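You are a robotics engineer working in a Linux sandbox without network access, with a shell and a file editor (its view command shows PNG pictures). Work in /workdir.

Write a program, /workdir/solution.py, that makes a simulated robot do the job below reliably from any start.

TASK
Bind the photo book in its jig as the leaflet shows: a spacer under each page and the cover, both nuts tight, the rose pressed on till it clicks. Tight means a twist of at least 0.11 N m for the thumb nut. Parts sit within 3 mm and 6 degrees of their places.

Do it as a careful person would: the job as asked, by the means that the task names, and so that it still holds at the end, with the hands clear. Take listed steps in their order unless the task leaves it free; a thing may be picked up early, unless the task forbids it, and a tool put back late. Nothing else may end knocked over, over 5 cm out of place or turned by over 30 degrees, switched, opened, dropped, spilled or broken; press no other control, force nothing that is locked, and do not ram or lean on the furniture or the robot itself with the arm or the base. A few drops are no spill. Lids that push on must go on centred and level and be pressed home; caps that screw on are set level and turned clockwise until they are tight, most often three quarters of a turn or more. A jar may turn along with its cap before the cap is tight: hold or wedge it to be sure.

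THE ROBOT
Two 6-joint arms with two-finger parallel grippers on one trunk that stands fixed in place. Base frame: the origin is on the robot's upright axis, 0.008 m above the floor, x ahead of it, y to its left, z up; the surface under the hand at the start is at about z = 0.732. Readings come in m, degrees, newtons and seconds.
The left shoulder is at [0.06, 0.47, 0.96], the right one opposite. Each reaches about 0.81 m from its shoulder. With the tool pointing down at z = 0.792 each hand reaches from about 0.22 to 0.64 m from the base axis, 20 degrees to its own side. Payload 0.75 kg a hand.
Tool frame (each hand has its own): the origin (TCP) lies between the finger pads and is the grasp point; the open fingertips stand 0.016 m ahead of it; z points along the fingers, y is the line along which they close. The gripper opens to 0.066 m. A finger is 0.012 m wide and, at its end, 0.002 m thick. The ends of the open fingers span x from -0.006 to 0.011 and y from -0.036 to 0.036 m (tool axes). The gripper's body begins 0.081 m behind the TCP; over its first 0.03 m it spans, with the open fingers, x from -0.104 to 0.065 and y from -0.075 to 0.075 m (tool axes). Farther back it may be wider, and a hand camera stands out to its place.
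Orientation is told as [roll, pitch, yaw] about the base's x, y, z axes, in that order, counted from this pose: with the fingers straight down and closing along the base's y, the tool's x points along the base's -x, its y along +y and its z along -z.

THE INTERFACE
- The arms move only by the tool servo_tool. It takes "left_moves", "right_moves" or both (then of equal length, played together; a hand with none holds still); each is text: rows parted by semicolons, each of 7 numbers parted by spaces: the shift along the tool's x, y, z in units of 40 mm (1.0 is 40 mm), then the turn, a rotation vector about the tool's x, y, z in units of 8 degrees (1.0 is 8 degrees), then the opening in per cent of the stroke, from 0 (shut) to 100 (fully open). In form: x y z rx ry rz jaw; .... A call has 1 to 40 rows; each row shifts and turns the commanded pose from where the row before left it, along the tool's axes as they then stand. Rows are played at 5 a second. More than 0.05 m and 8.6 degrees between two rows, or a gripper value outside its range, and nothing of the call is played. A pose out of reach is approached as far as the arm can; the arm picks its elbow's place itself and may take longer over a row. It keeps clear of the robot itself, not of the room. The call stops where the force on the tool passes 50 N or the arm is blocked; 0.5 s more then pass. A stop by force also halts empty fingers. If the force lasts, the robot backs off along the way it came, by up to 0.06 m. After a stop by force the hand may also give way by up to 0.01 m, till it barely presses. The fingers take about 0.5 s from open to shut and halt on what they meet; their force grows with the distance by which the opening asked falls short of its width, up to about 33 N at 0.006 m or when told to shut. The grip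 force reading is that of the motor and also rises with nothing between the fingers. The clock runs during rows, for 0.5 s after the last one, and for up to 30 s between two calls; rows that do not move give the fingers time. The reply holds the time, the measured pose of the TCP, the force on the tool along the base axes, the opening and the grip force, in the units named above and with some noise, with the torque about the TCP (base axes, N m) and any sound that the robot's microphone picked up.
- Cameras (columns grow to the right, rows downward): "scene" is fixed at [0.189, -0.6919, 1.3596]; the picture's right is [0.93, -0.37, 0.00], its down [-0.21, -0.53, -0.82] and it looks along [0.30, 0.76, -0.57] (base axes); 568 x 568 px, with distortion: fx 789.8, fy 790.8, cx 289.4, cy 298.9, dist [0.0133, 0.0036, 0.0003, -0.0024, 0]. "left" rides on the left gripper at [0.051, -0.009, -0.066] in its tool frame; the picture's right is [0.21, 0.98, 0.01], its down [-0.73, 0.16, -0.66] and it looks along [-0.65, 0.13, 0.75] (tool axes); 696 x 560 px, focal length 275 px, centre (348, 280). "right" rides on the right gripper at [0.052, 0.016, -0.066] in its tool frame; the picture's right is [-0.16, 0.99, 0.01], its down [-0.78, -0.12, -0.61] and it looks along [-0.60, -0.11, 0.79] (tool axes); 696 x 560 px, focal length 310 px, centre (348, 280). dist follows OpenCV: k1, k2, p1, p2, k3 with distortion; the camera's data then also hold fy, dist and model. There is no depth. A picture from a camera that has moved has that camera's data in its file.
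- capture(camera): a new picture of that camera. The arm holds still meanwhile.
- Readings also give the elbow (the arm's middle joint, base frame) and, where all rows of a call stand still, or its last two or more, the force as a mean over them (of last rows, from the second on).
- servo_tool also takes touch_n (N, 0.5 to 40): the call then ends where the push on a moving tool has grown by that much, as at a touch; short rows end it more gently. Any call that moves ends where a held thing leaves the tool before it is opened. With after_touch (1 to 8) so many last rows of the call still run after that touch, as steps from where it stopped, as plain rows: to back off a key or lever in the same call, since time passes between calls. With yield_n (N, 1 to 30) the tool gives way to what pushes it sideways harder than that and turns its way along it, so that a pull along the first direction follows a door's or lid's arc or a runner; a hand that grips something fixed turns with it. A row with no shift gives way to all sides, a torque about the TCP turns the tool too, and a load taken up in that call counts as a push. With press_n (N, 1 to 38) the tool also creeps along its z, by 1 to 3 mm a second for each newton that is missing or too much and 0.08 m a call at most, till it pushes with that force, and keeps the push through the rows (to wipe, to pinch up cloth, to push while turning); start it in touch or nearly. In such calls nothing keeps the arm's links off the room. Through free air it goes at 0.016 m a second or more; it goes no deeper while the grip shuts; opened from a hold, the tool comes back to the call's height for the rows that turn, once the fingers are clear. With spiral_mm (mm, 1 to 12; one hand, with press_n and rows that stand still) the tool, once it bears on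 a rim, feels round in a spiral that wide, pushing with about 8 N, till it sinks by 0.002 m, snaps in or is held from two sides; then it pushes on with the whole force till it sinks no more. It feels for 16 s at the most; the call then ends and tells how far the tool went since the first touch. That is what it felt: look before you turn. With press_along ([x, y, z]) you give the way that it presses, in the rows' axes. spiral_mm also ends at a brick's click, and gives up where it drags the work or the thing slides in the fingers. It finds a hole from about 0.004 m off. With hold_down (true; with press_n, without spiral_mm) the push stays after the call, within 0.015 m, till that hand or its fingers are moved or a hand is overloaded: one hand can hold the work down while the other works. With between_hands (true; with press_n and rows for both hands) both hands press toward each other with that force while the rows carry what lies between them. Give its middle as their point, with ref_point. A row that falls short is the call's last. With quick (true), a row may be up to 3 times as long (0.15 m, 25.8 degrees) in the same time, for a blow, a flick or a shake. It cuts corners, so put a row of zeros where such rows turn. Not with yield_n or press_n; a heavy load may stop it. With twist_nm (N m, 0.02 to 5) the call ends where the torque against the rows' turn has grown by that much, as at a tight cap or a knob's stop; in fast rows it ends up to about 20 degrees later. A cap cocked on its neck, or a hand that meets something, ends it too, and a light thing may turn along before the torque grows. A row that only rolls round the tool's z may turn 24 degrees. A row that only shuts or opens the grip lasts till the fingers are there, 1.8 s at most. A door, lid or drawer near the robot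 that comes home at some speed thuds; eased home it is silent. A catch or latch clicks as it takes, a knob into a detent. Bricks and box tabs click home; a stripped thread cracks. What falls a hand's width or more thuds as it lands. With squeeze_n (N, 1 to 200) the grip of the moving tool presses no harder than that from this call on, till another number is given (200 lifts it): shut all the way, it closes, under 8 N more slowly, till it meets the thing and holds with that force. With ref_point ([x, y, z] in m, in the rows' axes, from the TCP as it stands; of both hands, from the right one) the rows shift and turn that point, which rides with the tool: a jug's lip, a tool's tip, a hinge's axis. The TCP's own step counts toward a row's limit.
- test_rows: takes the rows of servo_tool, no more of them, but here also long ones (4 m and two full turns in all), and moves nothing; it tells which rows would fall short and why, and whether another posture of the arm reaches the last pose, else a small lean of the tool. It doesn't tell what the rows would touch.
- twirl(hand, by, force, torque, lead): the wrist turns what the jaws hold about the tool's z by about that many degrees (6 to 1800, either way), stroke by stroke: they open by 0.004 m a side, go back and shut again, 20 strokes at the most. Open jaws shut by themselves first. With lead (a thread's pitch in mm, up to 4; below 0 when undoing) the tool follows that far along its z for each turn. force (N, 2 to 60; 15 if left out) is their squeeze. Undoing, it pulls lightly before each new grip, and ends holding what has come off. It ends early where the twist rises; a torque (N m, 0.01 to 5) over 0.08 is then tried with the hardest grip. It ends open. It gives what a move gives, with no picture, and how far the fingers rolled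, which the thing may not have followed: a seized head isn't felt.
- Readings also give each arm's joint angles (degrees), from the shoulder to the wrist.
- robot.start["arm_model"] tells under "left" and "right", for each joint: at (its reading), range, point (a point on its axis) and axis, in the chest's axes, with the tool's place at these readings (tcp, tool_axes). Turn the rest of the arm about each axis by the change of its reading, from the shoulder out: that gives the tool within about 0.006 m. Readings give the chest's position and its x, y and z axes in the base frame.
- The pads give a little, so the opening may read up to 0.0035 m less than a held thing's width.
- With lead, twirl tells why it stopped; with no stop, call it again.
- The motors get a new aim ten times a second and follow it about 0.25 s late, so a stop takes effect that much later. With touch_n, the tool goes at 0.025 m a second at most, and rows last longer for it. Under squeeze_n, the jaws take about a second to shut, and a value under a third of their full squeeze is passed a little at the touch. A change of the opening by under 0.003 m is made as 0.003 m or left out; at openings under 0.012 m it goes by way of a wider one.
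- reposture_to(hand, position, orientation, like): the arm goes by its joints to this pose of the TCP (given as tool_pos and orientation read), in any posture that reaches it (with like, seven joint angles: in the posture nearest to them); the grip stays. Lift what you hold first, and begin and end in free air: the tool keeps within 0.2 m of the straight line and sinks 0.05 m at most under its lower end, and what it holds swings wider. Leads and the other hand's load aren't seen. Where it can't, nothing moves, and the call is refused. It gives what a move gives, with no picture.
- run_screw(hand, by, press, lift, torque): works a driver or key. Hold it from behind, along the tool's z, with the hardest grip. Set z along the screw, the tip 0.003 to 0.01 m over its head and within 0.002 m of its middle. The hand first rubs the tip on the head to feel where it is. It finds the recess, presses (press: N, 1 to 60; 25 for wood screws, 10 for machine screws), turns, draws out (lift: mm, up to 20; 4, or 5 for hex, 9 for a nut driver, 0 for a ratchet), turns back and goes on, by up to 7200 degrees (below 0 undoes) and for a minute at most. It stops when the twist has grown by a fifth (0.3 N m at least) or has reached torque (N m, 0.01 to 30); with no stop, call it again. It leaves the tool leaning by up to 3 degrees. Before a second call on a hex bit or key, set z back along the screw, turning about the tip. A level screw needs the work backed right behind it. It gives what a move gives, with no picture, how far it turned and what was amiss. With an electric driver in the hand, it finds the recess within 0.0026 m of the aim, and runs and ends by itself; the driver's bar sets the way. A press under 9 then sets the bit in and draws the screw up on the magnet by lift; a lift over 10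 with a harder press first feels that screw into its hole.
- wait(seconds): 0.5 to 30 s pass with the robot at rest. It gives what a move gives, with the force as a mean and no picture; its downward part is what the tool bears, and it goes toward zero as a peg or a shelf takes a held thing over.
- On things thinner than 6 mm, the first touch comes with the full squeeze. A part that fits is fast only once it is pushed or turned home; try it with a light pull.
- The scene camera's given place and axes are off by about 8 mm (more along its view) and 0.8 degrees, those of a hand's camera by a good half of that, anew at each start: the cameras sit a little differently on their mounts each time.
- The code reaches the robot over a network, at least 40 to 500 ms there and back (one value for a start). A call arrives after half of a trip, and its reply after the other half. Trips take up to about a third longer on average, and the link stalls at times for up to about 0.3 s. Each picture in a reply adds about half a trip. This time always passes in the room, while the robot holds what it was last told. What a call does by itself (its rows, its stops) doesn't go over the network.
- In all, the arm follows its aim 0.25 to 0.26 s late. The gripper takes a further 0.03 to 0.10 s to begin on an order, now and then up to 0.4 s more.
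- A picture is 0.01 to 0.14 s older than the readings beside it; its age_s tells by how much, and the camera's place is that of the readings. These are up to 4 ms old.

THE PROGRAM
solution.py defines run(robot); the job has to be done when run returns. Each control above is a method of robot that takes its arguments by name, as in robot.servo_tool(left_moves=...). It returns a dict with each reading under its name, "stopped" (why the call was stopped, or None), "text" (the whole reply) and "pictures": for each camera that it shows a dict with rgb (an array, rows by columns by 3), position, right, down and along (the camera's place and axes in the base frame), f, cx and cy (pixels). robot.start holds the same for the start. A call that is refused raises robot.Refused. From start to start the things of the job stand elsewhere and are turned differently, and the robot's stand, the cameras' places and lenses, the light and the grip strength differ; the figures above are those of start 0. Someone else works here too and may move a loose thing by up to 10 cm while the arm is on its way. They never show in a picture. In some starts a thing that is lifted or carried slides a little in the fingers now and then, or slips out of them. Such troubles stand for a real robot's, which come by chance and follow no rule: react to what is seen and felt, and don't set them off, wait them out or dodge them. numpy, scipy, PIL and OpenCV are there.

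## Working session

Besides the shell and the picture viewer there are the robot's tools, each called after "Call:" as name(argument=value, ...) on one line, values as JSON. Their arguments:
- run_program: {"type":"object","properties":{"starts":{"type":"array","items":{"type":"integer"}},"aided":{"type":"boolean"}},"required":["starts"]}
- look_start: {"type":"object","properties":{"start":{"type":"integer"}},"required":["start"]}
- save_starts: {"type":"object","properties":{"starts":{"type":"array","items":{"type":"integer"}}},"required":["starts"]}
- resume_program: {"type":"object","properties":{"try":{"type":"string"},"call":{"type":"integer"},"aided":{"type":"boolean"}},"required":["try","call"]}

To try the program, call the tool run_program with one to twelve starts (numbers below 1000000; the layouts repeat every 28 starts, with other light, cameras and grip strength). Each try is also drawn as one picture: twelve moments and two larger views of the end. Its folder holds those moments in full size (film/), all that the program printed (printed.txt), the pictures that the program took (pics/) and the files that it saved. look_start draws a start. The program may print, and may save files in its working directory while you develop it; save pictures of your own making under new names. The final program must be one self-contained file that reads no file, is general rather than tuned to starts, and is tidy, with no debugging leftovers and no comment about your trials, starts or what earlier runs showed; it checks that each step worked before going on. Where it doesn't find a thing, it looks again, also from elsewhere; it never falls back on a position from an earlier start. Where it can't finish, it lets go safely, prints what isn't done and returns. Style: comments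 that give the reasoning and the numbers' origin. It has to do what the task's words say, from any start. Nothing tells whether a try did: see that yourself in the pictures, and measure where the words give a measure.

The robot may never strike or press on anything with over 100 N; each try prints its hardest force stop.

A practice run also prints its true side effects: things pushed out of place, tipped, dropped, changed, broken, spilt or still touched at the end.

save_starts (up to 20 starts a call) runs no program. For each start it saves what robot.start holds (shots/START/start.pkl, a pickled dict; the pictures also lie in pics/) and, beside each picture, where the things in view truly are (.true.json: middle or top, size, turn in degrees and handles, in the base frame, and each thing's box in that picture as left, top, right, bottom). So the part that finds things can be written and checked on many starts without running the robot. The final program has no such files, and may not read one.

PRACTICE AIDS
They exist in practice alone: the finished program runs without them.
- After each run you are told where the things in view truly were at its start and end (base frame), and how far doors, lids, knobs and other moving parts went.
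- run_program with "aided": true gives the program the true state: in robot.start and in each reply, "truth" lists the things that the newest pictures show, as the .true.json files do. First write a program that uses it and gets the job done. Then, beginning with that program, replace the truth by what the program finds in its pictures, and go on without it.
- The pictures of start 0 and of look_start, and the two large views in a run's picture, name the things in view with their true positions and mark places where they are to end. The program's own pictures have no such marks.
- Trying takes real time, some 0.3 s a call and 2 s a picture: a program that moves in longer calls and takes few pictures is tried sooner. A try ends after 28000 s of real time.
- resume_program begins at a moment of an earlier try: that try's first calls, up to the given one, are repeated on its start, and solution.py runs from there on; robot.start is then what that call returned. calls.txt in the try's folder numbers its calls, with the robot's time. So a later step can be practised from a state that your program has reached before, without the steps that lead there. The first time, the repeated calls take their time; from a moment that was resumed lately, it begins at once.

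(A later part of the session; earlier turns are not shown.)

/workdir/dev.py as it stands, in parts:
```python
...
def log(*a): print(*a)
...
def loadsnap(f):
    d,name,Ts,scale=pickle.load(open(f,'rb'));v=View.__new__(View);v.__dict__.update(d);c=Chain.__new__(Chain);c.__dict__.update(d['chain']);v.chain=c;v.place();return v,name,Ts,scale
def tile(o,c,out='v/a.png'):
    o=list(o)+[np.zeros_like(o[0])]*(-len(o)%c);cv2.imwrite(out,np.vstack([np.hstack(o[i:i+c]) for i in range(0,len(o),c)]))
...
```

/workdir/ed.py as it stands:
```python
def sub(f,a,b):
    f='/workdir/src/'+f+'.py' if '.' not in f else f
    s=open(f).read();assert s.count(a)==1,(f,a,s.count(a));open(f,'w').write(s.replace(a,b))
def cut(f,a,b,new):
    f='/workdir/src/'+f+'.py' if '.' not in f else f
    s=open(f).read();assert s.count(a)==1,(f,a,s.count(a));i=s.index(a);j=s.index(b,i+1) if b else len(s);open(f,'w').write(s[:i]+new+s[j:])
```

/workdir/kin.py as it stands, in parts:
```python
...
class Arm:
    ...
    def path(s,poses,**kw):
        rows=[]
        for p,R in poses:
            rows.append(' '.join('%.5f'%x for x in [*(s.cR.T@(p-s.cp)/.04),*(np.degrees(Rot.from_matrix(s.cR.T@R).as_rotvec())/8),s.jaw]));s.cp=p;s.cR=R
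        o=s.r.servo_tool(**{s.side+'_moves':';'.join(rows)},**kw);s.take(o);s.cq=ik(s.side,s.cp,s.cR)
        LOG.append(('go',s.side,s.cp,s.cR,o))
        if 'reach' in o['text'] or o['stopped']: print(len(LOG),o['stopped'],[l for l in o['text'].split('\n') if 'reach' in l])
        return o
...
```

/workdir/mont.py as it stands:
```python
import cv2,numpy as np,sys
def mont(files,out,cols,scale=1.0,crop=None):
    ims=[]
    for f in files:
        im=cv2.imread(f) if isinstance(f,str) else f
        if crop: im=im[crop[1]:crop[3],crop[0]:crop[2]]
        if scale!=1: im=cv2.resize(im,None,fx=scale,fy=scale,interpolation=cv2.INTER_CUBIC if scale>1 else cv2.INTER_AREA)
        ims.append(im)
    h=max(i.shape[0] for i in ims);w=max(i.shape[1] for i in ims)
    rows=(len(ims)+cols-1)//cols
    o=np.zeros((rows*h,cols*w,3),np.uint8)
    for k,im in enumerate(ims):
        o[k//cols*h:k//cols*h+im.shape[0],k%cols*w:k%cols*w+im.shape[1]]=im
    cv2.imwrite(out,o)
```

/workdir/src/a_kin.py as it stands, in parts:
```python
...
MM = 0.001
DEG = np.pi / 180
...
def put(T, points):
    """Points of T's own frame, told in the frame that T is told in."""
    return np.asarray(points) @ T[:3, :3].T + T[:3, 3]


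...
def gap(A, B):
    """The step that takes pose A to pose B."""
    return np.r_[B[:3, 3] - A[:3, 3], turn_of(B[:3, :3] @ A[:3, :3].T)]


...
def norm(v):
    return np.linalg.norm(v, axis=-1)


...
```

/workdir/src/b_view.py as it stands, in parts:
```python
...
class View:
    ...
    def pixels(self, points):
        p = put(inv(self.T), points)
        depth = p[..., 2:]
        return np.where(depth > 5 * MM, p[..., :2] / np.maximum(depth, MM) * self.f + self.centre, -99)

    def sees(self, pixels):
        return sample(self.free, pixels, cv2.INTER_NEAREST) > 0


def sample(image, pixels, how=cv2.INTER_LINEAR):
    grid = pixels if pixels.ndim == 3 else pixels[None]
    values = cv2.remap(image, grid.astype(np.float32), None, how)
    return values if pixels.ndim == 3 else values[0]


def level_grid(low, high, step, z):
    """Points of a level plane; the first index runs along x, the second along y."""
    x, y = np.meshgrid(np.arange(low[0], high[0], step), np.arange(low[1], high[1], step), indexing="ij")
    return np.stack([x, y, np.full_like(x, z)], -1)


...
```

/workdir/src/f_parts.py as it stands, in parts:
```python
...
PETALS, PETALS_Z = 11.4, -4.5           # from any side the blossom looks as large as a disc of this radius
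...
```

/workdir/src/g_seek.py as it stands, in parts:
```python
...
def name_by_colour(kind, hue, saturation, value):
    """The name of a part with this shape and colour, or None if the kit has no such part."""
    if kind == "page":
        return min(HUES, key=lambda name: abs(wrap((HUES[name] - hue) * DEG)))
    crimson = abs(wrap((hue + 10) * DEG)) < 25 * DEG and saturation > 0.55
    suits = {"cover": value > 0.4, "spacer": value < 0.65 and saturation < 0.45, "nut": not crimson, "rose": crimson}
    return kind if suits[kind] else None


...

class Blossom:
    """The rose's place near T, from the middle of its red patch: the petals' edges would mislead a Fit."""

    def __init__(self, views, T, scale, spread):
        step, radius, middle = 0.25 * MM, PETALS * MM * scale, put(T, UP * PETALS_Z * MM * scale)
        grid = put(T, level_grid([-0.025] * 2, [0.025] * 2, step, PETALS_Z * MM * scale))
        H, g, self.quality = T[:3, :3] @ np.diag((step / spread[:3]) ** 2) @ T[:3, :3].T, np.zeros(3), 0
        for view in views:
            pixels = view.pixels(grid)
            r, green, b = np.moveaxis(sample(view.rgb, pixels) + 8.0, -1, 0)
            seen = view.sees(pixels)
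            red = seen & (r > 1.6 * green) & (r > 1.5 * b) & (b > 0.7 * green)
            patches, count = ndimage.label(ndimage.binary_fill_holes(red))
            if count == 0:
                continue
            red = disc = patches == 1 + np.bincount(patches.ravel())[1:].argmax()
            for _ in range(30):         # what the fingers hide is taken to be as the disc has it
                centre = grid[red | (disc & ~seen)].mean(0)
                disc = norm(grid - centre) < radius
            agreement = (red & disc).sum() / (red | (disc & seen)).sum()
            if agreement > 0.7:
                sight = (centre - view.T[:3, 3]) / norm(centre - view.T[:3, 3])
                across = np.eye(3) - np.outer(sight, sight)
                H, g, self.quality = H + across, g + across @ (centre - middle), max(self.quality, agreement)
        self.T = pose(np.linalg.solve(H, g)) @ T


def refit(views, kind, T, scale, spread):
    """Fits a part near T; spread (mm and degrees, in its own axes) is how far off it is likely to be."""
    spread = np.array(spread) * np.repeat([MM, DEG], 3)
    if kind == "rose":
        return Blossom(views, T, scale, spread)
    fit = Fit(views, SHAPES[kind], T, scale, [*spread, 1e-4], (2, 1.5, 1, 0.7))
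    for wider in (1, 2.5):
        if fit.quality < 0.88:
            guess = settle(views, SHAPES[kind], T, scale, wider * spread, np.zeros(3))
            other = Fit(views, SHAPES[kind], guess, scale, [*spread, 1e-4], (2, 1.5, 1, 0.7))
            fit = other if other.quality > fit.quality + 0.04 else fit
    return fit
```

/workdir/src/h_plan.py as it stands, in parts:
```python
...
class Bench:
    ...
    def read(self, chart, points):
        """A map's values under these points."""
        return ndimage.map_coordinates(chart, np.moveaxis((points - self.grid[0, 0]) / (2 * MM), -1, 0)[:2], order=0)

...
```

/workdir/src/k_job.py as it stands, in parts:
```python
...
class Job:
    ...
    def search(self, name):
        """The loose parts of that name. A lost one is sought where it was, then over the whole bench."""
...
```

```bash
cd /workdir && grep -n 'rose' -A6 runs/033_start38/log.txt | tail -40 | cut -c1-170; cat sm.py
```

```text
--
613:228     see rose [-0.    1.89  0.12  0.    0.    0.  ] z13.88 q0.90
614:229 rose right cost 1.1  [ 608.58 -291.76  742.84] tilt 0 u -2 t 2483.4
615-229     book [ 0.18 -0.23  0.05  0.    0.02  0.13] q0.95
616:229     see rose [-1.22  0.29  0.06  0.    0.    0.  ] z13.05 q0.93
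617:230     see rose [0.14 0.46 0.05 0.   0.   0.  ] z13.04 q0.93
618-231       home 1 [ 0.15 -0.73  1.18  0.33 -0.54  0.04]
619-231       home 1 [-0.32  0.52  0.49  0.    0.22  0.1 ]
620-231     shut op 20.0 gf 33.3 F [-13.1, -4.5, 4.3] M [-0.2, 0.25, 0.05]
621-231     hold [0.6  0.11 0.   0.   0.   0.  ] q0.94 op20.0
622-232     hold [0. 0. 0. 0. 0. 0.] q0.00 op20.0
623-233   TROUBLE mount the part cannot be made out in the fingers
--
626:233     see rose [-1.25 -0.74 -0.03  0.    0.    0.  ] z13.97 q0.92
627:234 rose right cost 2.2  [ 606.21 -292.3   742.84] tilt 10 u -2 t 2563.2
628-234     book [-0.27  0.1   0.09 -0.01  0.02 -0.08] q0.96
629-234       bow [-10.   -17.32   0.  ] 0.0
630:234     see rose [0.06 0.1  0.01 0.   0.   0.  ] z12.91 q0.92
631:235     see rose [ 0.49 -0.19 -0.01  0.    0.    0.  ] z12.89 q0.92
632-236       home 1 [-0.12  0.6   1.17  0.13 -0.17  0.25]
633-236       home 1 [ 0.42  0.64  0.62 -0.08  0.58  0.27]
634-236     shut op 19.5 gf 32.7 F [-17.9, -7.4, 5.6] M [-0.23, 0.26, -0.07]
635-236     hold [0.42 0.74 0.33 0.   0.   0.  ] q0.94 op19.5
636-237     hold [0. 0. 0. 0. 0. 0.] q0.00 op19.5
637-238   TROUBLE mount the part cannot be made out in the fingers
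--
641:238     see rose [0.29 0.25 0.02 0.   0.   0.  ] z11.75 q0.82
642:239 rose right cost 1.9  [ 606.37 -291.25  742.84] tilt 5 u -1 t 2637.1
643-239       bow [-10.   -17.32   0.  ] 0.0
644-239     book [ 0.16 -0.02  0.08 -0.    0.02  0.04] q0.97
645:239     see rose [-1.17  0.13  0.01  0.    0.    0.  ] z12.83 q0.91
646:240     see rose [0.52 0.27 0.03 0.   0.   0.  ] z12.85 q0.91
647-241       home 1 [ 0.12 -0.58  0.29  0.02 -0.28  0.19]
648-241       home 3 [ 1.07 -0.08  0.51 -0.23  0.05  0.11]
649-241     shut op 19.2 gf 33.2 F [-18.4, -7.1, 3.9] M [0.08, -0.28, 0.01]
650-241     hold [0.54 0.09 0.05 0.   0.   0.  ] q0.93 op19.2
651-242     hold [0. 0. 0. 0. 0. 0.] q0.00 op19.2
652-243   TROUBLE mount the part cannot be made out in the fingers
--
655:243     see rose [-0.25  0.55  0.04  0.    0.    0.  ] z12.73 q0.92
import sys,glob
from mont import mont
f=sorted(glob.glob(glob.glob(f'runs/{sys.argv[1]}*')[0]+'/s*.jpg'));sel=eval('f['+sys.argv[2]+']') if ':' in sys.argv[2] else [f[int(i)] for i in sys.argv[2].split(',')]
c=int(sys.argv[3]) if len(sys.argv)>3 else 4
mont(sel,'v/a.png',c,min(1,1.75/c));print(len(f))
```

```bash
cd /workdir && python sm.py 033_start38 231,232,236,237,241,242 3
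```

```text
244
```

View /workdir/v/a.png

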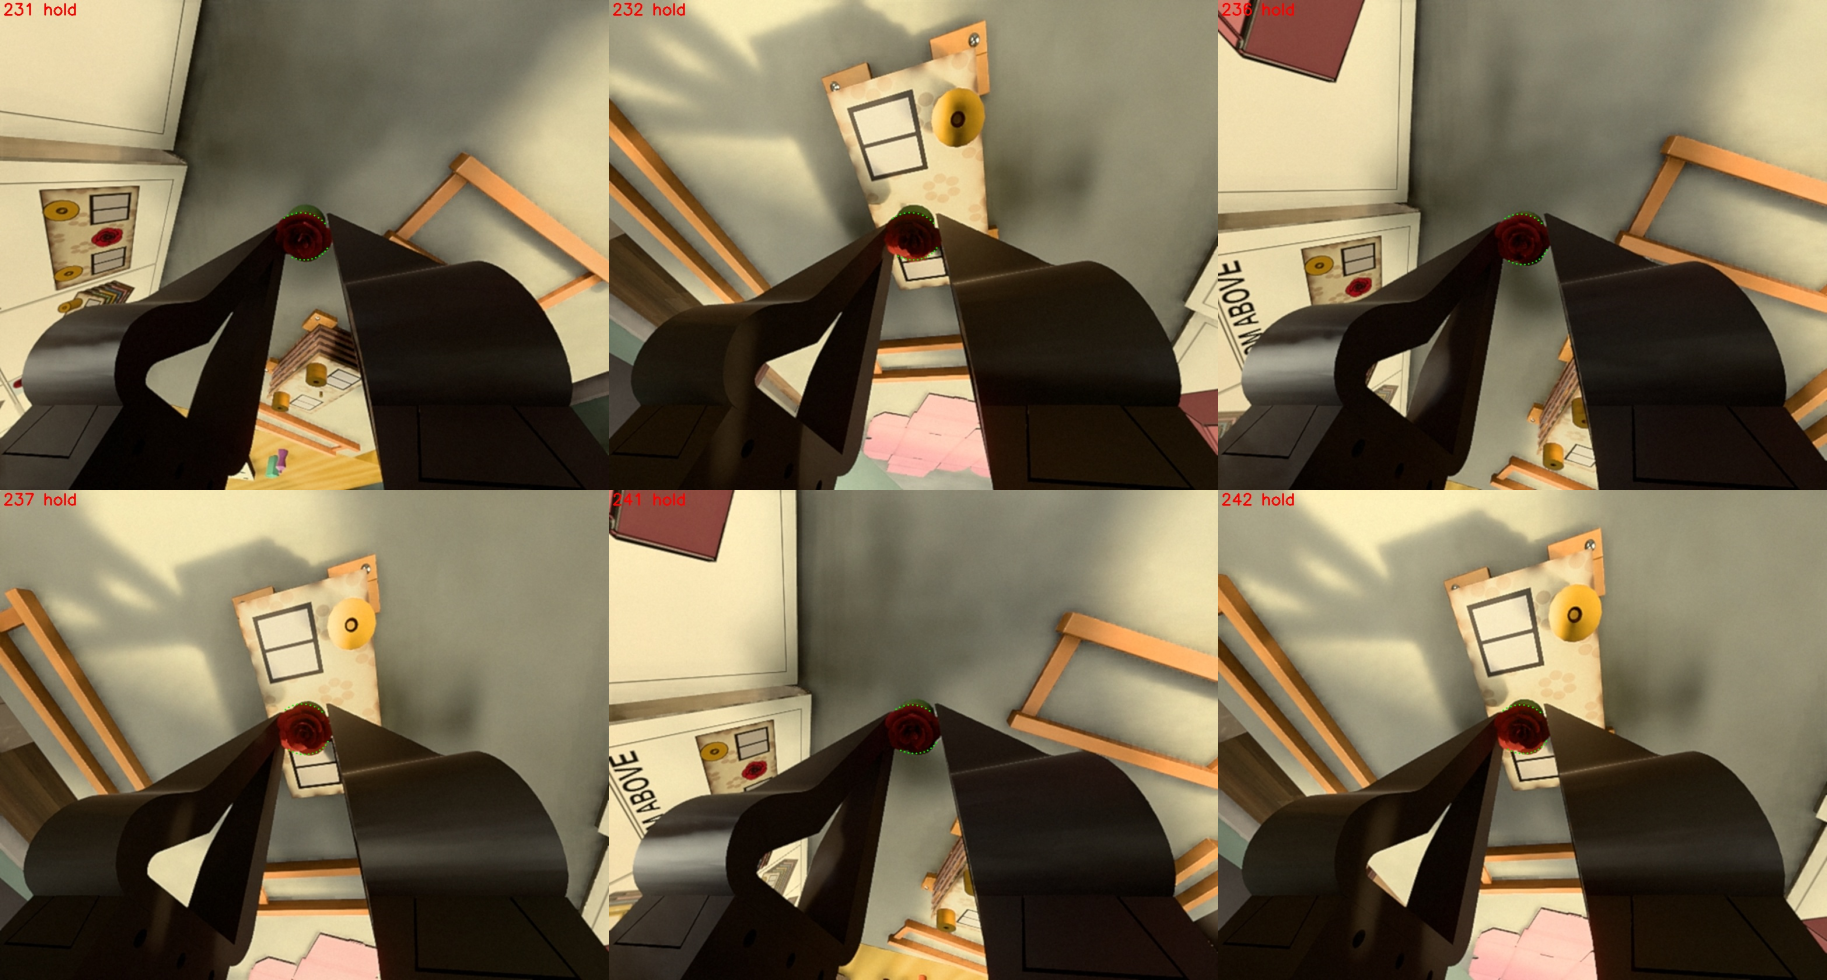

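```bash
cd /workdir && cat dev.py h.py && ls runs/033_start38 | head -8; ls runs/033_start38 | grep -v '^s[0-9]' | tr '\n' ' '
```

```text
import glob,pickle,time,sys,os,json
for _f in sorted(glob.glob('/workdir/src/*.py')): exec(compile(open(_f).read(),_f,'exec'))
from mont import mont
np.set_printoptions(suppress=True,linewidth=200,precision=2)
def show(e): return f'dq {e[:6]/DEG} m {e[6:9]/MM} {e[9:12]/DEG} sag {e[12:15]/DEG} sh {e[15:]/MM}'
def load5():
    st=pickle.load(open('shots/0/start.pkl','rb'));ch={s:Chain(st,s) for s in('right','left')}
    A=pickle.load(open('runs/005_start0/log.pkl','rb'))
    return ch,[View(ch[l[1]],l[3]['pictures'][l[1]],l[2][l[1]+'_opening']) for l in A if l[0]=='cap'],[l[1] for l in A if l[0]=='other']
def flat(v,T,lo,hi,res=.125*MM,z=0,grid=10,gamma=1):
    g=level_grid(np.array(lo)*MM,np.array(hi)*MM,res,z*MM).transpose(1,0,2)
    o=np.ascontiguousarray((255*(sample(v.rgb,v.pixels(put(T,g)),cv2.INTER_CUBIC)[...,::-1]/255)**gamma).astype(np.uint8))
    if grid:
        for x in range(-200,200,grid):
            for y in range(-200,200,grid):
                p=(int(round((x-lo[0])*MM/res)),int(round((y-lo[1])*MM/res)));cv2.drawMarker(o,p,(255,0,0) if x*y else (0,0,255),0,7)
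    return o
def plot(series,out,w=1100,h=170):
    ims=[]
    for name,Y,rng in series:
        im=np.full((h,w,3),255,np.uint8);Y=np.array(Y).reshape(len(Y),-1)
        cv2.line(im,(0,h//2),(w,h//2),(200,200,200));cv2.line(im,(0,0),(w,0),(0,0,0))
        for k in range(Y.shape[1]):
            p=np.c_[np.linspace(5,w-5,len(Y)),h/2-Y[:,k]/rng*h/2].astype(np.int32);col=[(0,0,255),(0,160,0),(255,0,0),(0,0,0),(200,0,200),(0,180,180)][k]
            cv2.polylines(im,[p],False,col,1,cv2.LINE_AA)
            for x in p: cv2.circle(im,tuple(int(i) for i in x),2,col,-1)
        cv2.putText(im,f'{name} +-{rng}',(5,15),0,.5,(0,0,0));ims.append(im)
    cv2.imwrite(out,np.vstack(ims))
def loadviews(path):
    cs,vs=pickle.load(open(path,'rb'));ch=[]
    for d in cs:
        c=Chain.__new__(Chain);c.__dict__.update(d);c.errors=np.r_[c.errors,np.zeros(18)][:18];ch.append(c)
    V=[]
    for d in vs:
        v=View.__new__(View);v.__dict__.update(d);v.chain=ch[d['chain']];V.append(v)
    return ch,V
def crops(V,p,half=.08,size=300,n=10,draw=None):
    o=[]
    p=np.array(p,float)
    for v in sorted([v for v in V if v.sees(v.pixels(p[None]))[0]],key=lambda v:norm(v.T[:3,3]-p))[:n]:
        c=v.pixels(p);r=half*v.f/put(inv(v.T),p)[2];s=size/2/r
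        M=np.array([[s,0,size/2-s*c[0]],[0,s,size/2-s*c[1]]]);im=cv2.warpAffine(v.rgb[...,::-1],M,(size,size),flags=cv2.INTER_CUBIC)
        for P in (draw or []):
            for x in v.pixels(P)@M[:,:2].T+M[:,2]: cv2.circle(im,tuple((x*8).round().astype(int).tolist()),6,(0,255,0),-1,cv2.LINE_AA,3)
        o.append(im)
    return o
def cal(i):
    ch,V=loadviews(f'cal/{i}.pkl')
    for v in V: v.place(gap(v.chain.camera(v.q),v.T))
    return ch,V,np.load(f'cal/X{i}.npy')
U=np.array([MM]*3+[DEG]*3)
def log(*a): print(*a)
def fakearms(ch,B=None):
    A=[]
    for c,s in zip(ch,('right','left')):
        a=Arm.__new__(Arm);a.chain=c;a.side=s;a.sign=1 if s=='left' else -1;a.leaflet=np.array([-1,0,0,1.]);A.append(a)
    return A
def bench(i):
    B=Bench.__new__(Bench);B.__dict__.update(pickle.load(open(f'cal/bench{i}.pkl','rb')))
    B.loose=[Part(*p) for p in B.loose];B.bound=[Part(*p) for p in B.bound];return B
def loadsnap(f):
    d,name,Ts,scale=pickle.load(open(f,'rb'));v=View.__new__(View);v.__dict__.update(d);c=Chain.__new__(Chain);c.__dict__.update(d['chain']);v.chain=c;v.place();return v,name,Ts,scale
def tile(o,c,out='v/a.png'):
    o=list(o)+[np.zeros_like(o[0])]*(-len(o)%c);cv2.imwrite(out,np.vstack([np.hstack(o[i:i+c]) for i in range(0,len(o),c)]))
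def mk(c,d): o=c.__new__(c);o.__dict__.update(d);return o
def rd(r): return glob.glob(f'/workdir/runs/{r}')[0]
def runviews(r):
    ch,V=loadviews(rd(r)+'/views.pkl')
    for v in V: v.place(gap(v.chain.camera(v.q),v.T))
    return V
def runstate(r,n):
    b,A,todo,c=pickle.load(open(rd(r)+'/at%02d.pkl'%n,'rb'));B=mk(Bench,b);B.loose=[mk(Part,p) for p in B.loose];B.bound=[mk(Part,p) for p in B.bound]
    return B,[mk(Arm,dict(d,chain=mk(Chain,c),slack=mk(Slack,s))) for d,c,s in A]
def snap(*a): pass

import pickle,os,time
T0=time.time();LIMIT=130*60
np.set_printoptions(suppress=True,linewidth=200,precision=2)
U=np.array([MM]*3+[DEG]*3)
LOG=open('log.txt','w')
def log(*a): print('%3d'%NSNAP[0],*a,file=LOG,flush=True)
NSNAP=[0]
def snap(v,name,things=(),scale=1):
    im=cv2.resize(v.rgb[...,::-1],None,fx=1.5,fy=1.5,interpolation=cv2.INTER_CUBIC)
    for sh,T in things:
        r=sh.edges(put(inv(T),v.T[:3,3])/MM/scale);px=v.pixels(put(T,r[:,:3]*MM*scale))
        for x in (px[v.sees(px)]+.5)*1.5-.5: cv2.circle(im,tuple((x*8).round().astype(int).tolist()),7,(0,255,0),-1,cv2.LINE_AA,3)
    cv2.putText(im,f'{NSNAP[0]} {name}',(5,25),0,.9,(0,0,255),2)
    cv2.imwrite(f's{NSNAP[0]:03d}.jpg',im);pickle.dump((dict(v.__dict__,chain=v.chain.__dict__,field=None),name,[T for _,T in things],scale),open(f's{NSNAP[0]:03d}.pkl','wb'));log('        #',NSNAP[0]) if 0 else 0;NSNAP[0]+=1
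CALLS=[0]
def keep(job,views):
    ch=[a.chain for a in job.arms]
    pickle.dump(([c.__dict__ for c in ch],[dict(v.__dict__,chain=ch.index(v.chain),field=None,free=None) for v in views]),open('views.pkl','wb'))
    B=job.bench;log('bench',B.book[:3,3]/MM,'%.1f'%(heading(B.book)/DEG),'scale %.3f'%B.scale,len(B.loose))
    for p in B.loose: log('   ',p.name,p.T[:3,3]/MM,'%.0f %.0f'%(heading(p.T)/DEG,lean(p.T)/DEG))
def save(job,todo):
    B=job.bench;name='at%02d'%(13-len(todo));log('SAVED',name,'call',CALLS[0],'t',max(a.reply['t'] for a in job.arms))
    pickle.dump((dict(B.__dict__,loose=[p.__dict__ for p in B.loose],bound=[p.__dict__ for p in B.bound]),[(dict(a.__dict__,robot=None,chain=None,slack=None,reply={k:v for k,v in a.reply.items() if k!='pictures'}),a.chain.__dict__,a.slack.__dict__) for a in job.arms],list(todo),CALLS[0]),open(name+'.pkl','wb'))
def mk(c,d): o=c.__new__(c);o.__dict__.update(d);return o
def restore(robot,path):
    b,A,todo,CALLS[0]=pickle.load(open(path,'rb'));B=mk(Bench,b);B.loose=[mk(Part,p) for p in B.loose];B.bound=[mk(Part,p) for p in B.bound]
    arms=[mk(Arm,dict(d,robot=robot,chain=mk(Chain,c),slack=mk(Slack,s))) for d,c,s in A]
    return mk(Job,dict(arms=arms,bench=B,hands={a:Hand(a,B) for a in arms},dice=np.random.default_rng(0))),todo
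def state(a): r=a.reply;return 'op %.1f gf %.1f F %s M %s'%(a.opening/MM,r[a.side+'_grip_force'],r[a.side+'_contact_force'],r[a.side+'_torque'])
TRACE=[]
_play=Arm.play
def play(self,poses,**k):
    if os.path.exists('/workdir/STOP') or time.time()-T0>LIMIT: dump();raise SystemExit('dev time limit')
    try: _play(self,poses,**k)
    finally:
        TRACE.append(dict(side=self.side,cmd=self.command.copy(),aim=self.aim,q=self.q.copy(),n=len(poses),x=self.slack.x.copy(),reply={a:b for a,b in self.reply.items() if a not in('pictures','truth')}))
        if len(TRACE)%50==0: dump()
def dump(): pickle.dump(TRACE,open('trace.pkl','wb'))
Arm.play=play
import atexit;atexit.register(dump)
def truth(robot,side,name,near):
    r=robot.capture(camera=side);t=[t for t in r.get('truth',[]) if name in t['name']]
    if not t: return None
    t=min(t,key=lambda t:norm(np.array(t['centre'])-near));return t['centre'],t['yaw'],t['tilt'],t['foot_top_z']
def extra(r):
    return [l for l in r['text'].split('\n') if not l.startswith(('t:','left','right','chest'))]

import fcntl,ctypes
def trim(): ctypes.CDLL('libc.so.6').malloc_trim(0)
_calibrate=calibrate
def calibrate(*a):
    with open('/workdir/cal.lock','w') as f:
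        try: return _calibrate(*a)
        finally: trim()
_save=save
def save(*a): _save(*a);trim()
at00.pkl
at01.pkl
at02.pkl
at03.pkl
at04.pkl
at05.pkl
at06.pkl
at07.pkl
at00.pkl at01.pkl at02.pkl at03.pkl at04.pkl at05.pkl at06.pkl at07.pkl at08.pkl at09.pkl at10.pkl at11.pkl at12.pkl calls.txt film film.png log.txt pics printed.txt solution.py trace.pkl views.pkl 
```

```bash
cd /workdir && cat src/b_view.py | sed -n 1,75p
```

```text
# ---------------------------------------------------------------------------- pictures

def given_pose(picture):
    axes = np.c_[picture["right"], picture["down"], picture["along"]]
    return pose(picture["position"], rot(turn_of(axes)))


# One finger in the tool's frame, its pad at y = 0 (mm, traced from pictures of the hand).
FINGER = np.array([[-2, 0, 16.5], [7.8, 0, 16.5], [-2, 2.6, 16.5], [7.8, 2.6, 16.5],
                   [-41, 10, -85], [21, 6, -45], [-41, 48, -85], [22, 29, -45], [19, 22, -26]]) * MM


class View:
    """A hand camera's picture, with the joint angles that it was taken at."""

    def __init__(self, chain, picture, opening):
        self.chain, self.opening = chain, opening
        self.f = picture["f"]
        self.centre = np.array([picture["cx"], picture["cy"]]) - 0.5
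        self.rgb = np.ascontiguousarray(picture["rgb"], np.uint8)
        if "dist" in picture:
            K = np.array([[self.f, 0, self.centre[0]], [0, self.f, self.centre[1]], [0, 0, 1]])
            lens = K.copy()
            lens[1, 1] = picture["fy"]
            self.rgb = cv2.undistort(self.rgb, lens, np.array(picture["dist"], float), None, K)
        self.q = chain.backward(given_pose(picture) @ inv(chain.given_mount))
        self.place()

    def place(self, slip=np.zeros(6)):
        """Works out the camera's pose, and the pixels that the fingers leave free."""
        self.T = nudged(self.chain.camera(self.q), slip)
        self.tool = self.T @ inv(self.chain.mount())
        self.free = np.ones(self.rgb.shape[:2], np.uint8)
        for side in (1, -1):
            self.hide(put(self.tool, (FINGER + [0, self.opening / 2, 0]) * [1, side, 1]))
        self.field = edge_field(self.rgb, self.free, 1.5)

    def hide(self, corners):
        """Leaves out the pixels that a convex body covers."""
        points = put(inv(self.T), corners)
        pixels = points[:, :2] / np.maximum(points[:, 2:], 2 * MM) * self.f + self.centre
        hull = cv2.convexHull(pixels.round().astype(np.int32))
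        cv2.fillConvexPoly(self.free, hull, 0)
        cv2.polylines(self.free, [hull], True, 0, 5)

    def pixels(self, points):
        p = put(inv(self.T), points)
        depth = p[..., 2:]
        return np.where(depth > 5 * MM, p[..., :2] / np.maximum(depth, MM) * self.f + self.centre, -99)

    def sees(self, pixels):
        return sample(self.free, pixels, cv2.INTER_NEAREST) > 0


def sample(image, pixels, how=cv2.INTER_LINEAR):
    grid = pixels if pixels.ndim == 3 else pixels[None]
    values = cv2.remap(image, grid.astype(np.float32), None, how)
    return values if pixels.ndim == 3 else values[0]


def level_grid(low, high, step, z):
    """Points of a level plane; the first index runs along x, the second along y."""
    x, y = np.meshgrid(np.arange(low[0], high[0], step), np.arange(low[1], high[1], step), indexing="ij")
    return np.stack([x, y, np.full_like(x, z)], -1)


# ------------------------------------------------------------------------- calibration

TABLE_GUESS = 0.732                     # the task's figure; good to a centimetre or two
BENCH = np.array([0.12, -0.48]), np.array([0.74, 0.44])     # what lies between the arms


def shared_points(views):
    """Marks on the table that two pictures share: (picture, pixel) twice, and a rough place.
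```

```bash
cd /workdir && cat > t.py <<'E'
from dev import *
o=[]
for n in (231,232,237,242):
    v,name,Ts,scale=loadsnap(f'runs/033_start38/s{n}.pkl');T=Ts[0]
    grid = put(T, level_grid([-0.025] * 2, [0.025] * 2, .25*MM, PETALS_Z * MM * scale))
    px=v.pixels(grid);im=sample(v.rgb,px);r,g,b=np.moveaxis(im+8.,-1,0);seen=v.sees(px)
    m=np.dstack([r>1.6*g,r>1.5*b,b>.7*g]).astype(np.uint8)*255*seen[...,None]
    print(np.median(im[85:115,85:115].reshape(-1,3),0),im[100,70:130:6].tolist())
    o+=[(255*(im[...,::-1]/255)**.6).astype(np.uint8),m.astype(np.uint8)]
tile(o,8)
E
python t.py
```

```text
[25.  2.  1.] [[41, 0, 0], [68, 10, 9], [30, 3, 1], [28, 1, 0], [30, 1, 0], [38, 3, 3], [20, 1, 1], [18, 0, 0], [33, 1, 0], [41, 3, 1]]
[24.  4.  0.] [[76, 6, 1], [65, 9, 2], [26, 3, 0], [16, 1, 0], [28, 6, 2], [16, 3, 1], [20, 5, 2], [39, 8, 4], [16, 1, 0], [28, 5, 0]]
[47.  7.  1.] [[80, 9, 3], [77, 9, 2], [60, 6, 0], [40, 6, 0], [68, 19, 9], [49, 10, 3], [37, 7, 1], [32, 2, 0], [63, 9, 2], [51, 6, 0]]
[34.  4.  0.] [[71, 5, 0], [75, 12, 5], [48, 6, 2], [28, 2, 0], [77, 15, 14], [22, 1, 0], [36, 11, 4], [35, 4, 2], [31, 2, 0], [51, 5, 0]]
```

View /workdir/v/a.png

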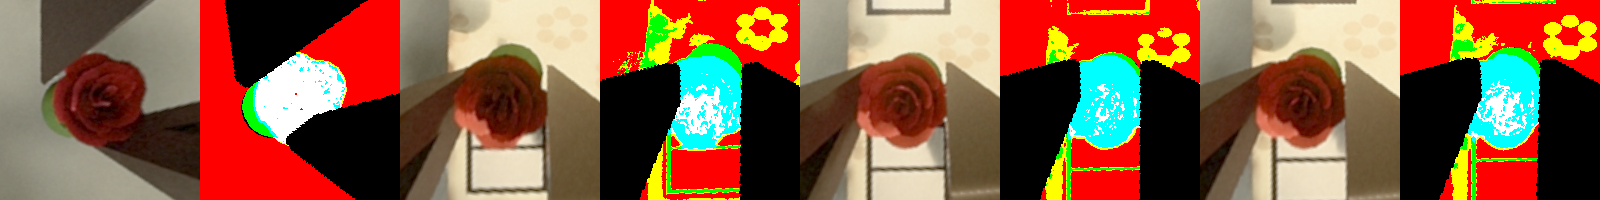

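```bash
cd /workdir && cp -r src src_bak33 && cat > t.py <<'E'
from dev import *
import re
src=open('src/g_seek.py').read();a=src.index('class Blossom');b=src.index('def refit')
exec(src[a:b].replace('Blossom','New').replace('(r > 1.5 * b) & (b > 0.7 * green)','(r > 1.5 * b) & (green - b < 0.35 * (r - green))'))
for d in sorted(glob.glob('runs/03*')):
    if not os.path.exists(d+'/log.txt'): continue
    L=open(d+'/log.txt').read().split('\n');k=[i for i,l in enumerate(L) if 'SAVED at12' in l]
    if not k: continue
    ns=[int(l.split()[0]) for l in L[k[0]:] if re.search('see rose|  hold',l)][:9];R=[]
    for n in ns:
        if not os.path.exists(f'{d}/s{n:03d}.pkl'): continue
        v,name,Ts,scale=loadsnap(f'{d}/s{n:03d}.pkl');sp=np.array([2,2,1,1,1,1])*MM
        A=Blossom([v],Ts[0],scale,sp);B=New([v],Ts[0],scale,sp);R.append((A.quality,B.quality,norm(gap(A.T,B.T)[:3])/MM))
    if R: R=np.array(R);print(d[5:],len(R),R.min(0)[:2],R.mean(0),R[:,2].max().round(2))
E
python t.py
```

```text
030_start4 8 [0.92 0.92] [0.94 0.94 0.04] 0.22
031_start11 8 [0.9  0.93] [0.93 0.94 0.15] 0.25
031_start15 8 [0.93 0.93] [0.94 0.94 0.01] 0.04
031_start42 8 [0.91 0.91] [0.93 0.93 0.03] 0.07
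032_start3 8 [0.92 0.92] [0.93 0.93 0.01] 0.05
032_start33 8 [0.92 0.92] [0.93 0.93 0.  ] 0.0
032_start39 9 [0.93 0.93] [0.95 0.95 0.  ] 0.0
032_start45 8 [0.93 0.93] [0.94 0.94 0.  ] 0.01
032_start6 8 [0.92 0.92] [0.94 0.94 0.01] 0.06
032_start9 8 [0.93 0.93] [0.94 0.95 0.01] 0.03
033_start1 9 [0.93 0.93] [0.95 0.95 0.02] 0.13
033_start10 8 [0.93 0.93] [0.94 0.94 0.  ] 0.01
033_start13 8 [0.92 0.92] [0.93 0.94 0.03] 0.08
033_start28 8 [0.88 0.88] [0.92 0.93 0.07] 0.48
033_start36 8 [0.92 0.92] [0.93 0.93 0.02] 0.07
033_start38 9 [0.   0.92] [0.71 0.94 0.41] 0.86
033_start40 8 [0.94 0.94] [0.94 0.94 0.  ] 0.0
033_start41 8 [0.87 0.91] [0.91 0.93 0.13] 0.33
033_start43 8 [0.93 0.93] [0.94 0.94 0.01] 0.04
```

```bash
cd /workdir && python - <<'E'
from ed import *
sub('g_seek','(r > 1.5 * b) & (b > 0.7 * green)','(r > 1.5 * b) & (green - b < 0.35 * (r - green))    # wood is yellower')
sub('g_seek','(hue + 10) * DEG','(hue + 6) * DEG')
E
grep -n 'TROUB\|ALSO\|cost\|MISS\|inspect\|RESEAT\|INJECT\|shove\|drag\|twist\|bench' runs/033_start16/log.txt | cut -c1-130 | awk '{ $1="";print}' | head -90
```

```text
 0 bench [523.27 22.03 742. ] -84.1 scale 0.986 13
 0 nut left cost 29.1 STOP [587.62 3.54 750.87] tilt 40 u -6 t 136.8
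 5 spacer left cost 0.8 [363.97 106.68 750.76] tilt 25 u 26 t 201.7
 13 pink right cost 22.1 STOP [ 471.66 -181.68 754.06] tilt 20 u 15 t 151.4
 18 pink right cost 10.0 [ 590.54 -149.72 745.07] tilt 40 u 39 t 344.8
 21 TROUBLE mount the fingers did not get down beside the part
 21 pink right cost 23.1 STOP [ 591.32 -150.08 744.59] tilt 25 u 6 t 387.7
 26 pink right cost 10.7 [ 471.8 -181.48 753.85] tilt 40 u 39 t 430.2
 36 spacer left cost 1.8 [366.91 24.1 752.04] tilt 30 u 7 t 297.4
 43 MISSED [-0.01 -0.38]
 50 blue left cost 0.1 [356.64 222.17 749.34] tilt 20 u -24 t 658.8
 55 inspect [ 0.05 0.2 -0.8 -1.35 -0.05 0.29] q0.86 seat [-0.88 0.68 -0.04 -1.35 -0.05 -0.26]
 62 MISSED [1.03 0.19]
 69 MISSED [0.36 0.35]
 73 MISSED [-0.18 1.1 ]
 80 MISSED [1.56 1.03]
 86 spacer left cost 3.4 [384.36 -39.99 752.84] tilt 25 u -26 t 857.4
 92 MISSED [2.93 2.66]
 98 yellow right cost 6.8 [ 392.56 -224.38 754.63] tilt 35 u 48 t 531.5
 spacer left cost 3.1 [356.52 -4.93 752.05] tilt 30 u 3 t 980.7
 inspect [-0.08 -0.95 -0.05 -1.48 -0.27 -0.17] q0.72 seat [-0.11 -0.51 0.28 -1.48 -0.27 -0.61]
 MISSED [ 0.45 -0.1 ]
 MISSED [-0.13 0.04]
 MISSED [0.26 0.64]
 MISSED [-0.65 -1.23]
 MISSED [0.31 0.78]
 MISSED [-0.1 -0.42]
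 MISSED [0.08 0.34]
 MISSED [-1.42 -1.84]
 MISSED [0.68 1.32]
 TROUBLE mount the part did not go on
 spacer left cost 5.7 [357.04 -4.22 751.34] tilt 30 u -7 t 1385.2
 inspect [ 0.07 -0.06 -0.35 -1.35 -0.27 0.13] q0.72 seat [ 0.53 -1.24 0.51 -1.35 -0.28 -0.43]
 MISSED [0.63 0.35]
 MISSED [-0.26 -0.77]
 MISSED [1.12 2.22]
 MISSED [ 0.26 -0.72]
 green left cost 0.5 [542.09 219.92 749.76] tilt 20 u -15 t 1595.0
 inspect [-0.01 0.47 -0.78 -1.03 0.52 0.48] q0.78 seat [-0.06 -0.47 0.16 -1.03 0.51 -0.14]
 MISSED [-0.42 -0.73]
 MISSED [-0.08 -0.02]
 MISSED [-0.34 0.17]
 MISSED [-0.05 0.33]
 MISSED [-0.59 0.69]
 MISSED [-0.61 -0.64]
 MISSED [0. 0.2]
 MISSED [-0.19 -0.3 ]
 MISSED [-0.21 0.42]
 TROUBLE mount the part did not go on
 green left cost 0.3 [536.96 221.04 751.07] tilt 20 u -24 t 1879.2
 inspect [-0.04 -0.02 0.16 -0.71 -0.2 -0.4 ] q0.80 seat [-0.18 -0.84 0.54 -0.71 -0.2 -0.08]
 spacer right cost 13.3 STOP [ 371.06 -109.74 743.74] tilt 20 u -15 t 1035.1
 TROUBLE mount the fingers did not get down beside the part
 spacer right cost 13.9 STOP [ 371.6 -109.87 743.21] tilt 15 u 34 t 2001.3
 TROUBLE mount the fingers did not get down beside the part
 spacer right cost 20.6 STOP [ 371.41 -109.93 743.87] tilt 25 u 55 t 2035.3
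 TROUBLE mount the fingers did not get down beside the part
 spacer right cost 23.8 STOP [ 370.73 -109.83 743.18] tilt 10 u -43 t 2068.0
 TROUBLE mount the fingers did not get down beside the part
 spacer right cost 28.6 STOP [ 371.34 -109.74 742.15] tilt 5 u -53 t 2110.7
 TROUBLE mount the fingers did not get down beside the part
 spacer right cost 32.2 STOP [ 375.7 -100.61 741.55] tilt 15 u 34 t 2136.6
 TROUBLE mount the fingers did not close on the part
 spacer right cost 29.2 STOP [384.99 -94.03 743.14] tilt 5 u 53 t 2217.4
 TROUBLE mount the fingers did not get down beside the part
```

```bash
cd /workdir && head -16 runs/033_start16/log.txt; grep -n 'spacer right cost 13.3' -A22 runs/033_start16/log.txt | cut -c1-130; n=$(grep 'spacer right cost 13.3' runs/033_start16/log.txt | awk '{print $1}'); python sm.py 033_start16 $n,$((n+1)),$((n+3)),110,111,112 3
```

```text
  0 bench [523.27  22.03 742.  ] -84.1 scale 0.986 13
  0     blue [356.64 222.17 749.34] 79 1
  0     green [542.09 219.92 749.76] 87 1
  0     yellow [ 392.56 -224.38  754.63] -36 1
  0     pink [ 471.66 -181.68  754.06] -55 1
  0     cover [442.46 221.3  749.53] 90 1
  0     spacer [356.6  -11.09 752.51] 5 1
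  0     spacer [384.36 -39.99 752.84] 18 0
  0     spacer [366.91  24.1  752.04] 166 1
  0     spacer [363.97 106.68 750.76] -1 1
  0     spacer [ 371.06 -109.74  743.74] -0 5
  0     nut [587.62   3.54 750.87] 0 0
  0     nut [610.66  46.51 750.87] 0 0
  0     rose [474.45 -65.08 754.82] 0 0
  0 LAYOUT 16 0.001 {}
  0 leaflet (0, 1, 2, 3) 0.107 0.029 0.19
760:267 spacer right cost 13.3 STOP [ 371.06 -109.74  743.74] tilt 20 u -15 t 1035.1
761-267     see spacer [ 0.51 -0.15 -0.65  0.19  0.11 -0.05] z0.56 q0.97
762-268     see spacer [0.04 0.03 0.12 0.3  0.01 0.05] z0.68 q0.94
763-269       home 2 [ 0.17 -0.46 -1.38 -0.65 -0.29 -0.25]
764-269       nohome [ 0.56 -0.05  2.08 -0.28 -0.34  0.15]
765-269   TROUBLE mount the fingers did not get down beside the part
766-269 spacer right cost 13.9 STOP [ 371.6  -109.87  743.21] tilt 15 u 34 t 2001.3
767-269     see spacer [-0.21  0.09  0.21 -0.67  0.29 -0.02] z0.89 q0.98
768-270     see spacer [ 0.02 -0.15  0.45 -0.55  0.38 -0.23] z1.35 q0.94
769-271       home 5 [ 0.08  0.55 -1.36  0.05 -0.33  0.45]
770-271       nohome [ 0.9   0.77  2.41  0.2  -0.19 -0.41]
771-271   TROUBLE mount the fingers did not get down beside the part
772-271 spacer right cost 20.6 STOP [ 371.41 -109.93  743.87] tilt 25 u 55 t 2035.3
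773-271     see spacer [-0.72  0.06 -0.53 -0.51 -0.54  0.17] z0.81 q0.96
774-272     see spacer [ 0.04  0.03 -0.17  0.09 -0.23 -0.  ] z0.65 q0.96
775-273       home 10 [-0.24 -0.23 -1.4  -0.08 -0.27  0.  ]
776-273       nohome [ 0.34  0.48  2.85  0.18 -0.35 -0.34]
777-273   TROUBLE mount the fingers did not get down beside the part
778-273 spacer right cost 23.8 STOP [ 370.73 -109.83  743.18] tilt 10 u -43 t 2068.0
779-273       bow [40.  0.  0.] 0.0
780-273     see spacer [ 0.34 -0.03 -0.48  0.12 -0.28  0.1 ] z0.15 q0.93
781-274     see spacer [ 0.27  0.12 -0.54 -0.79  0.52  0.02] z-0.40 q0.96
782-275       nohome [ 0.61 -0.24 -1.64  0.06 -0.41 -0.2 ]
285
```

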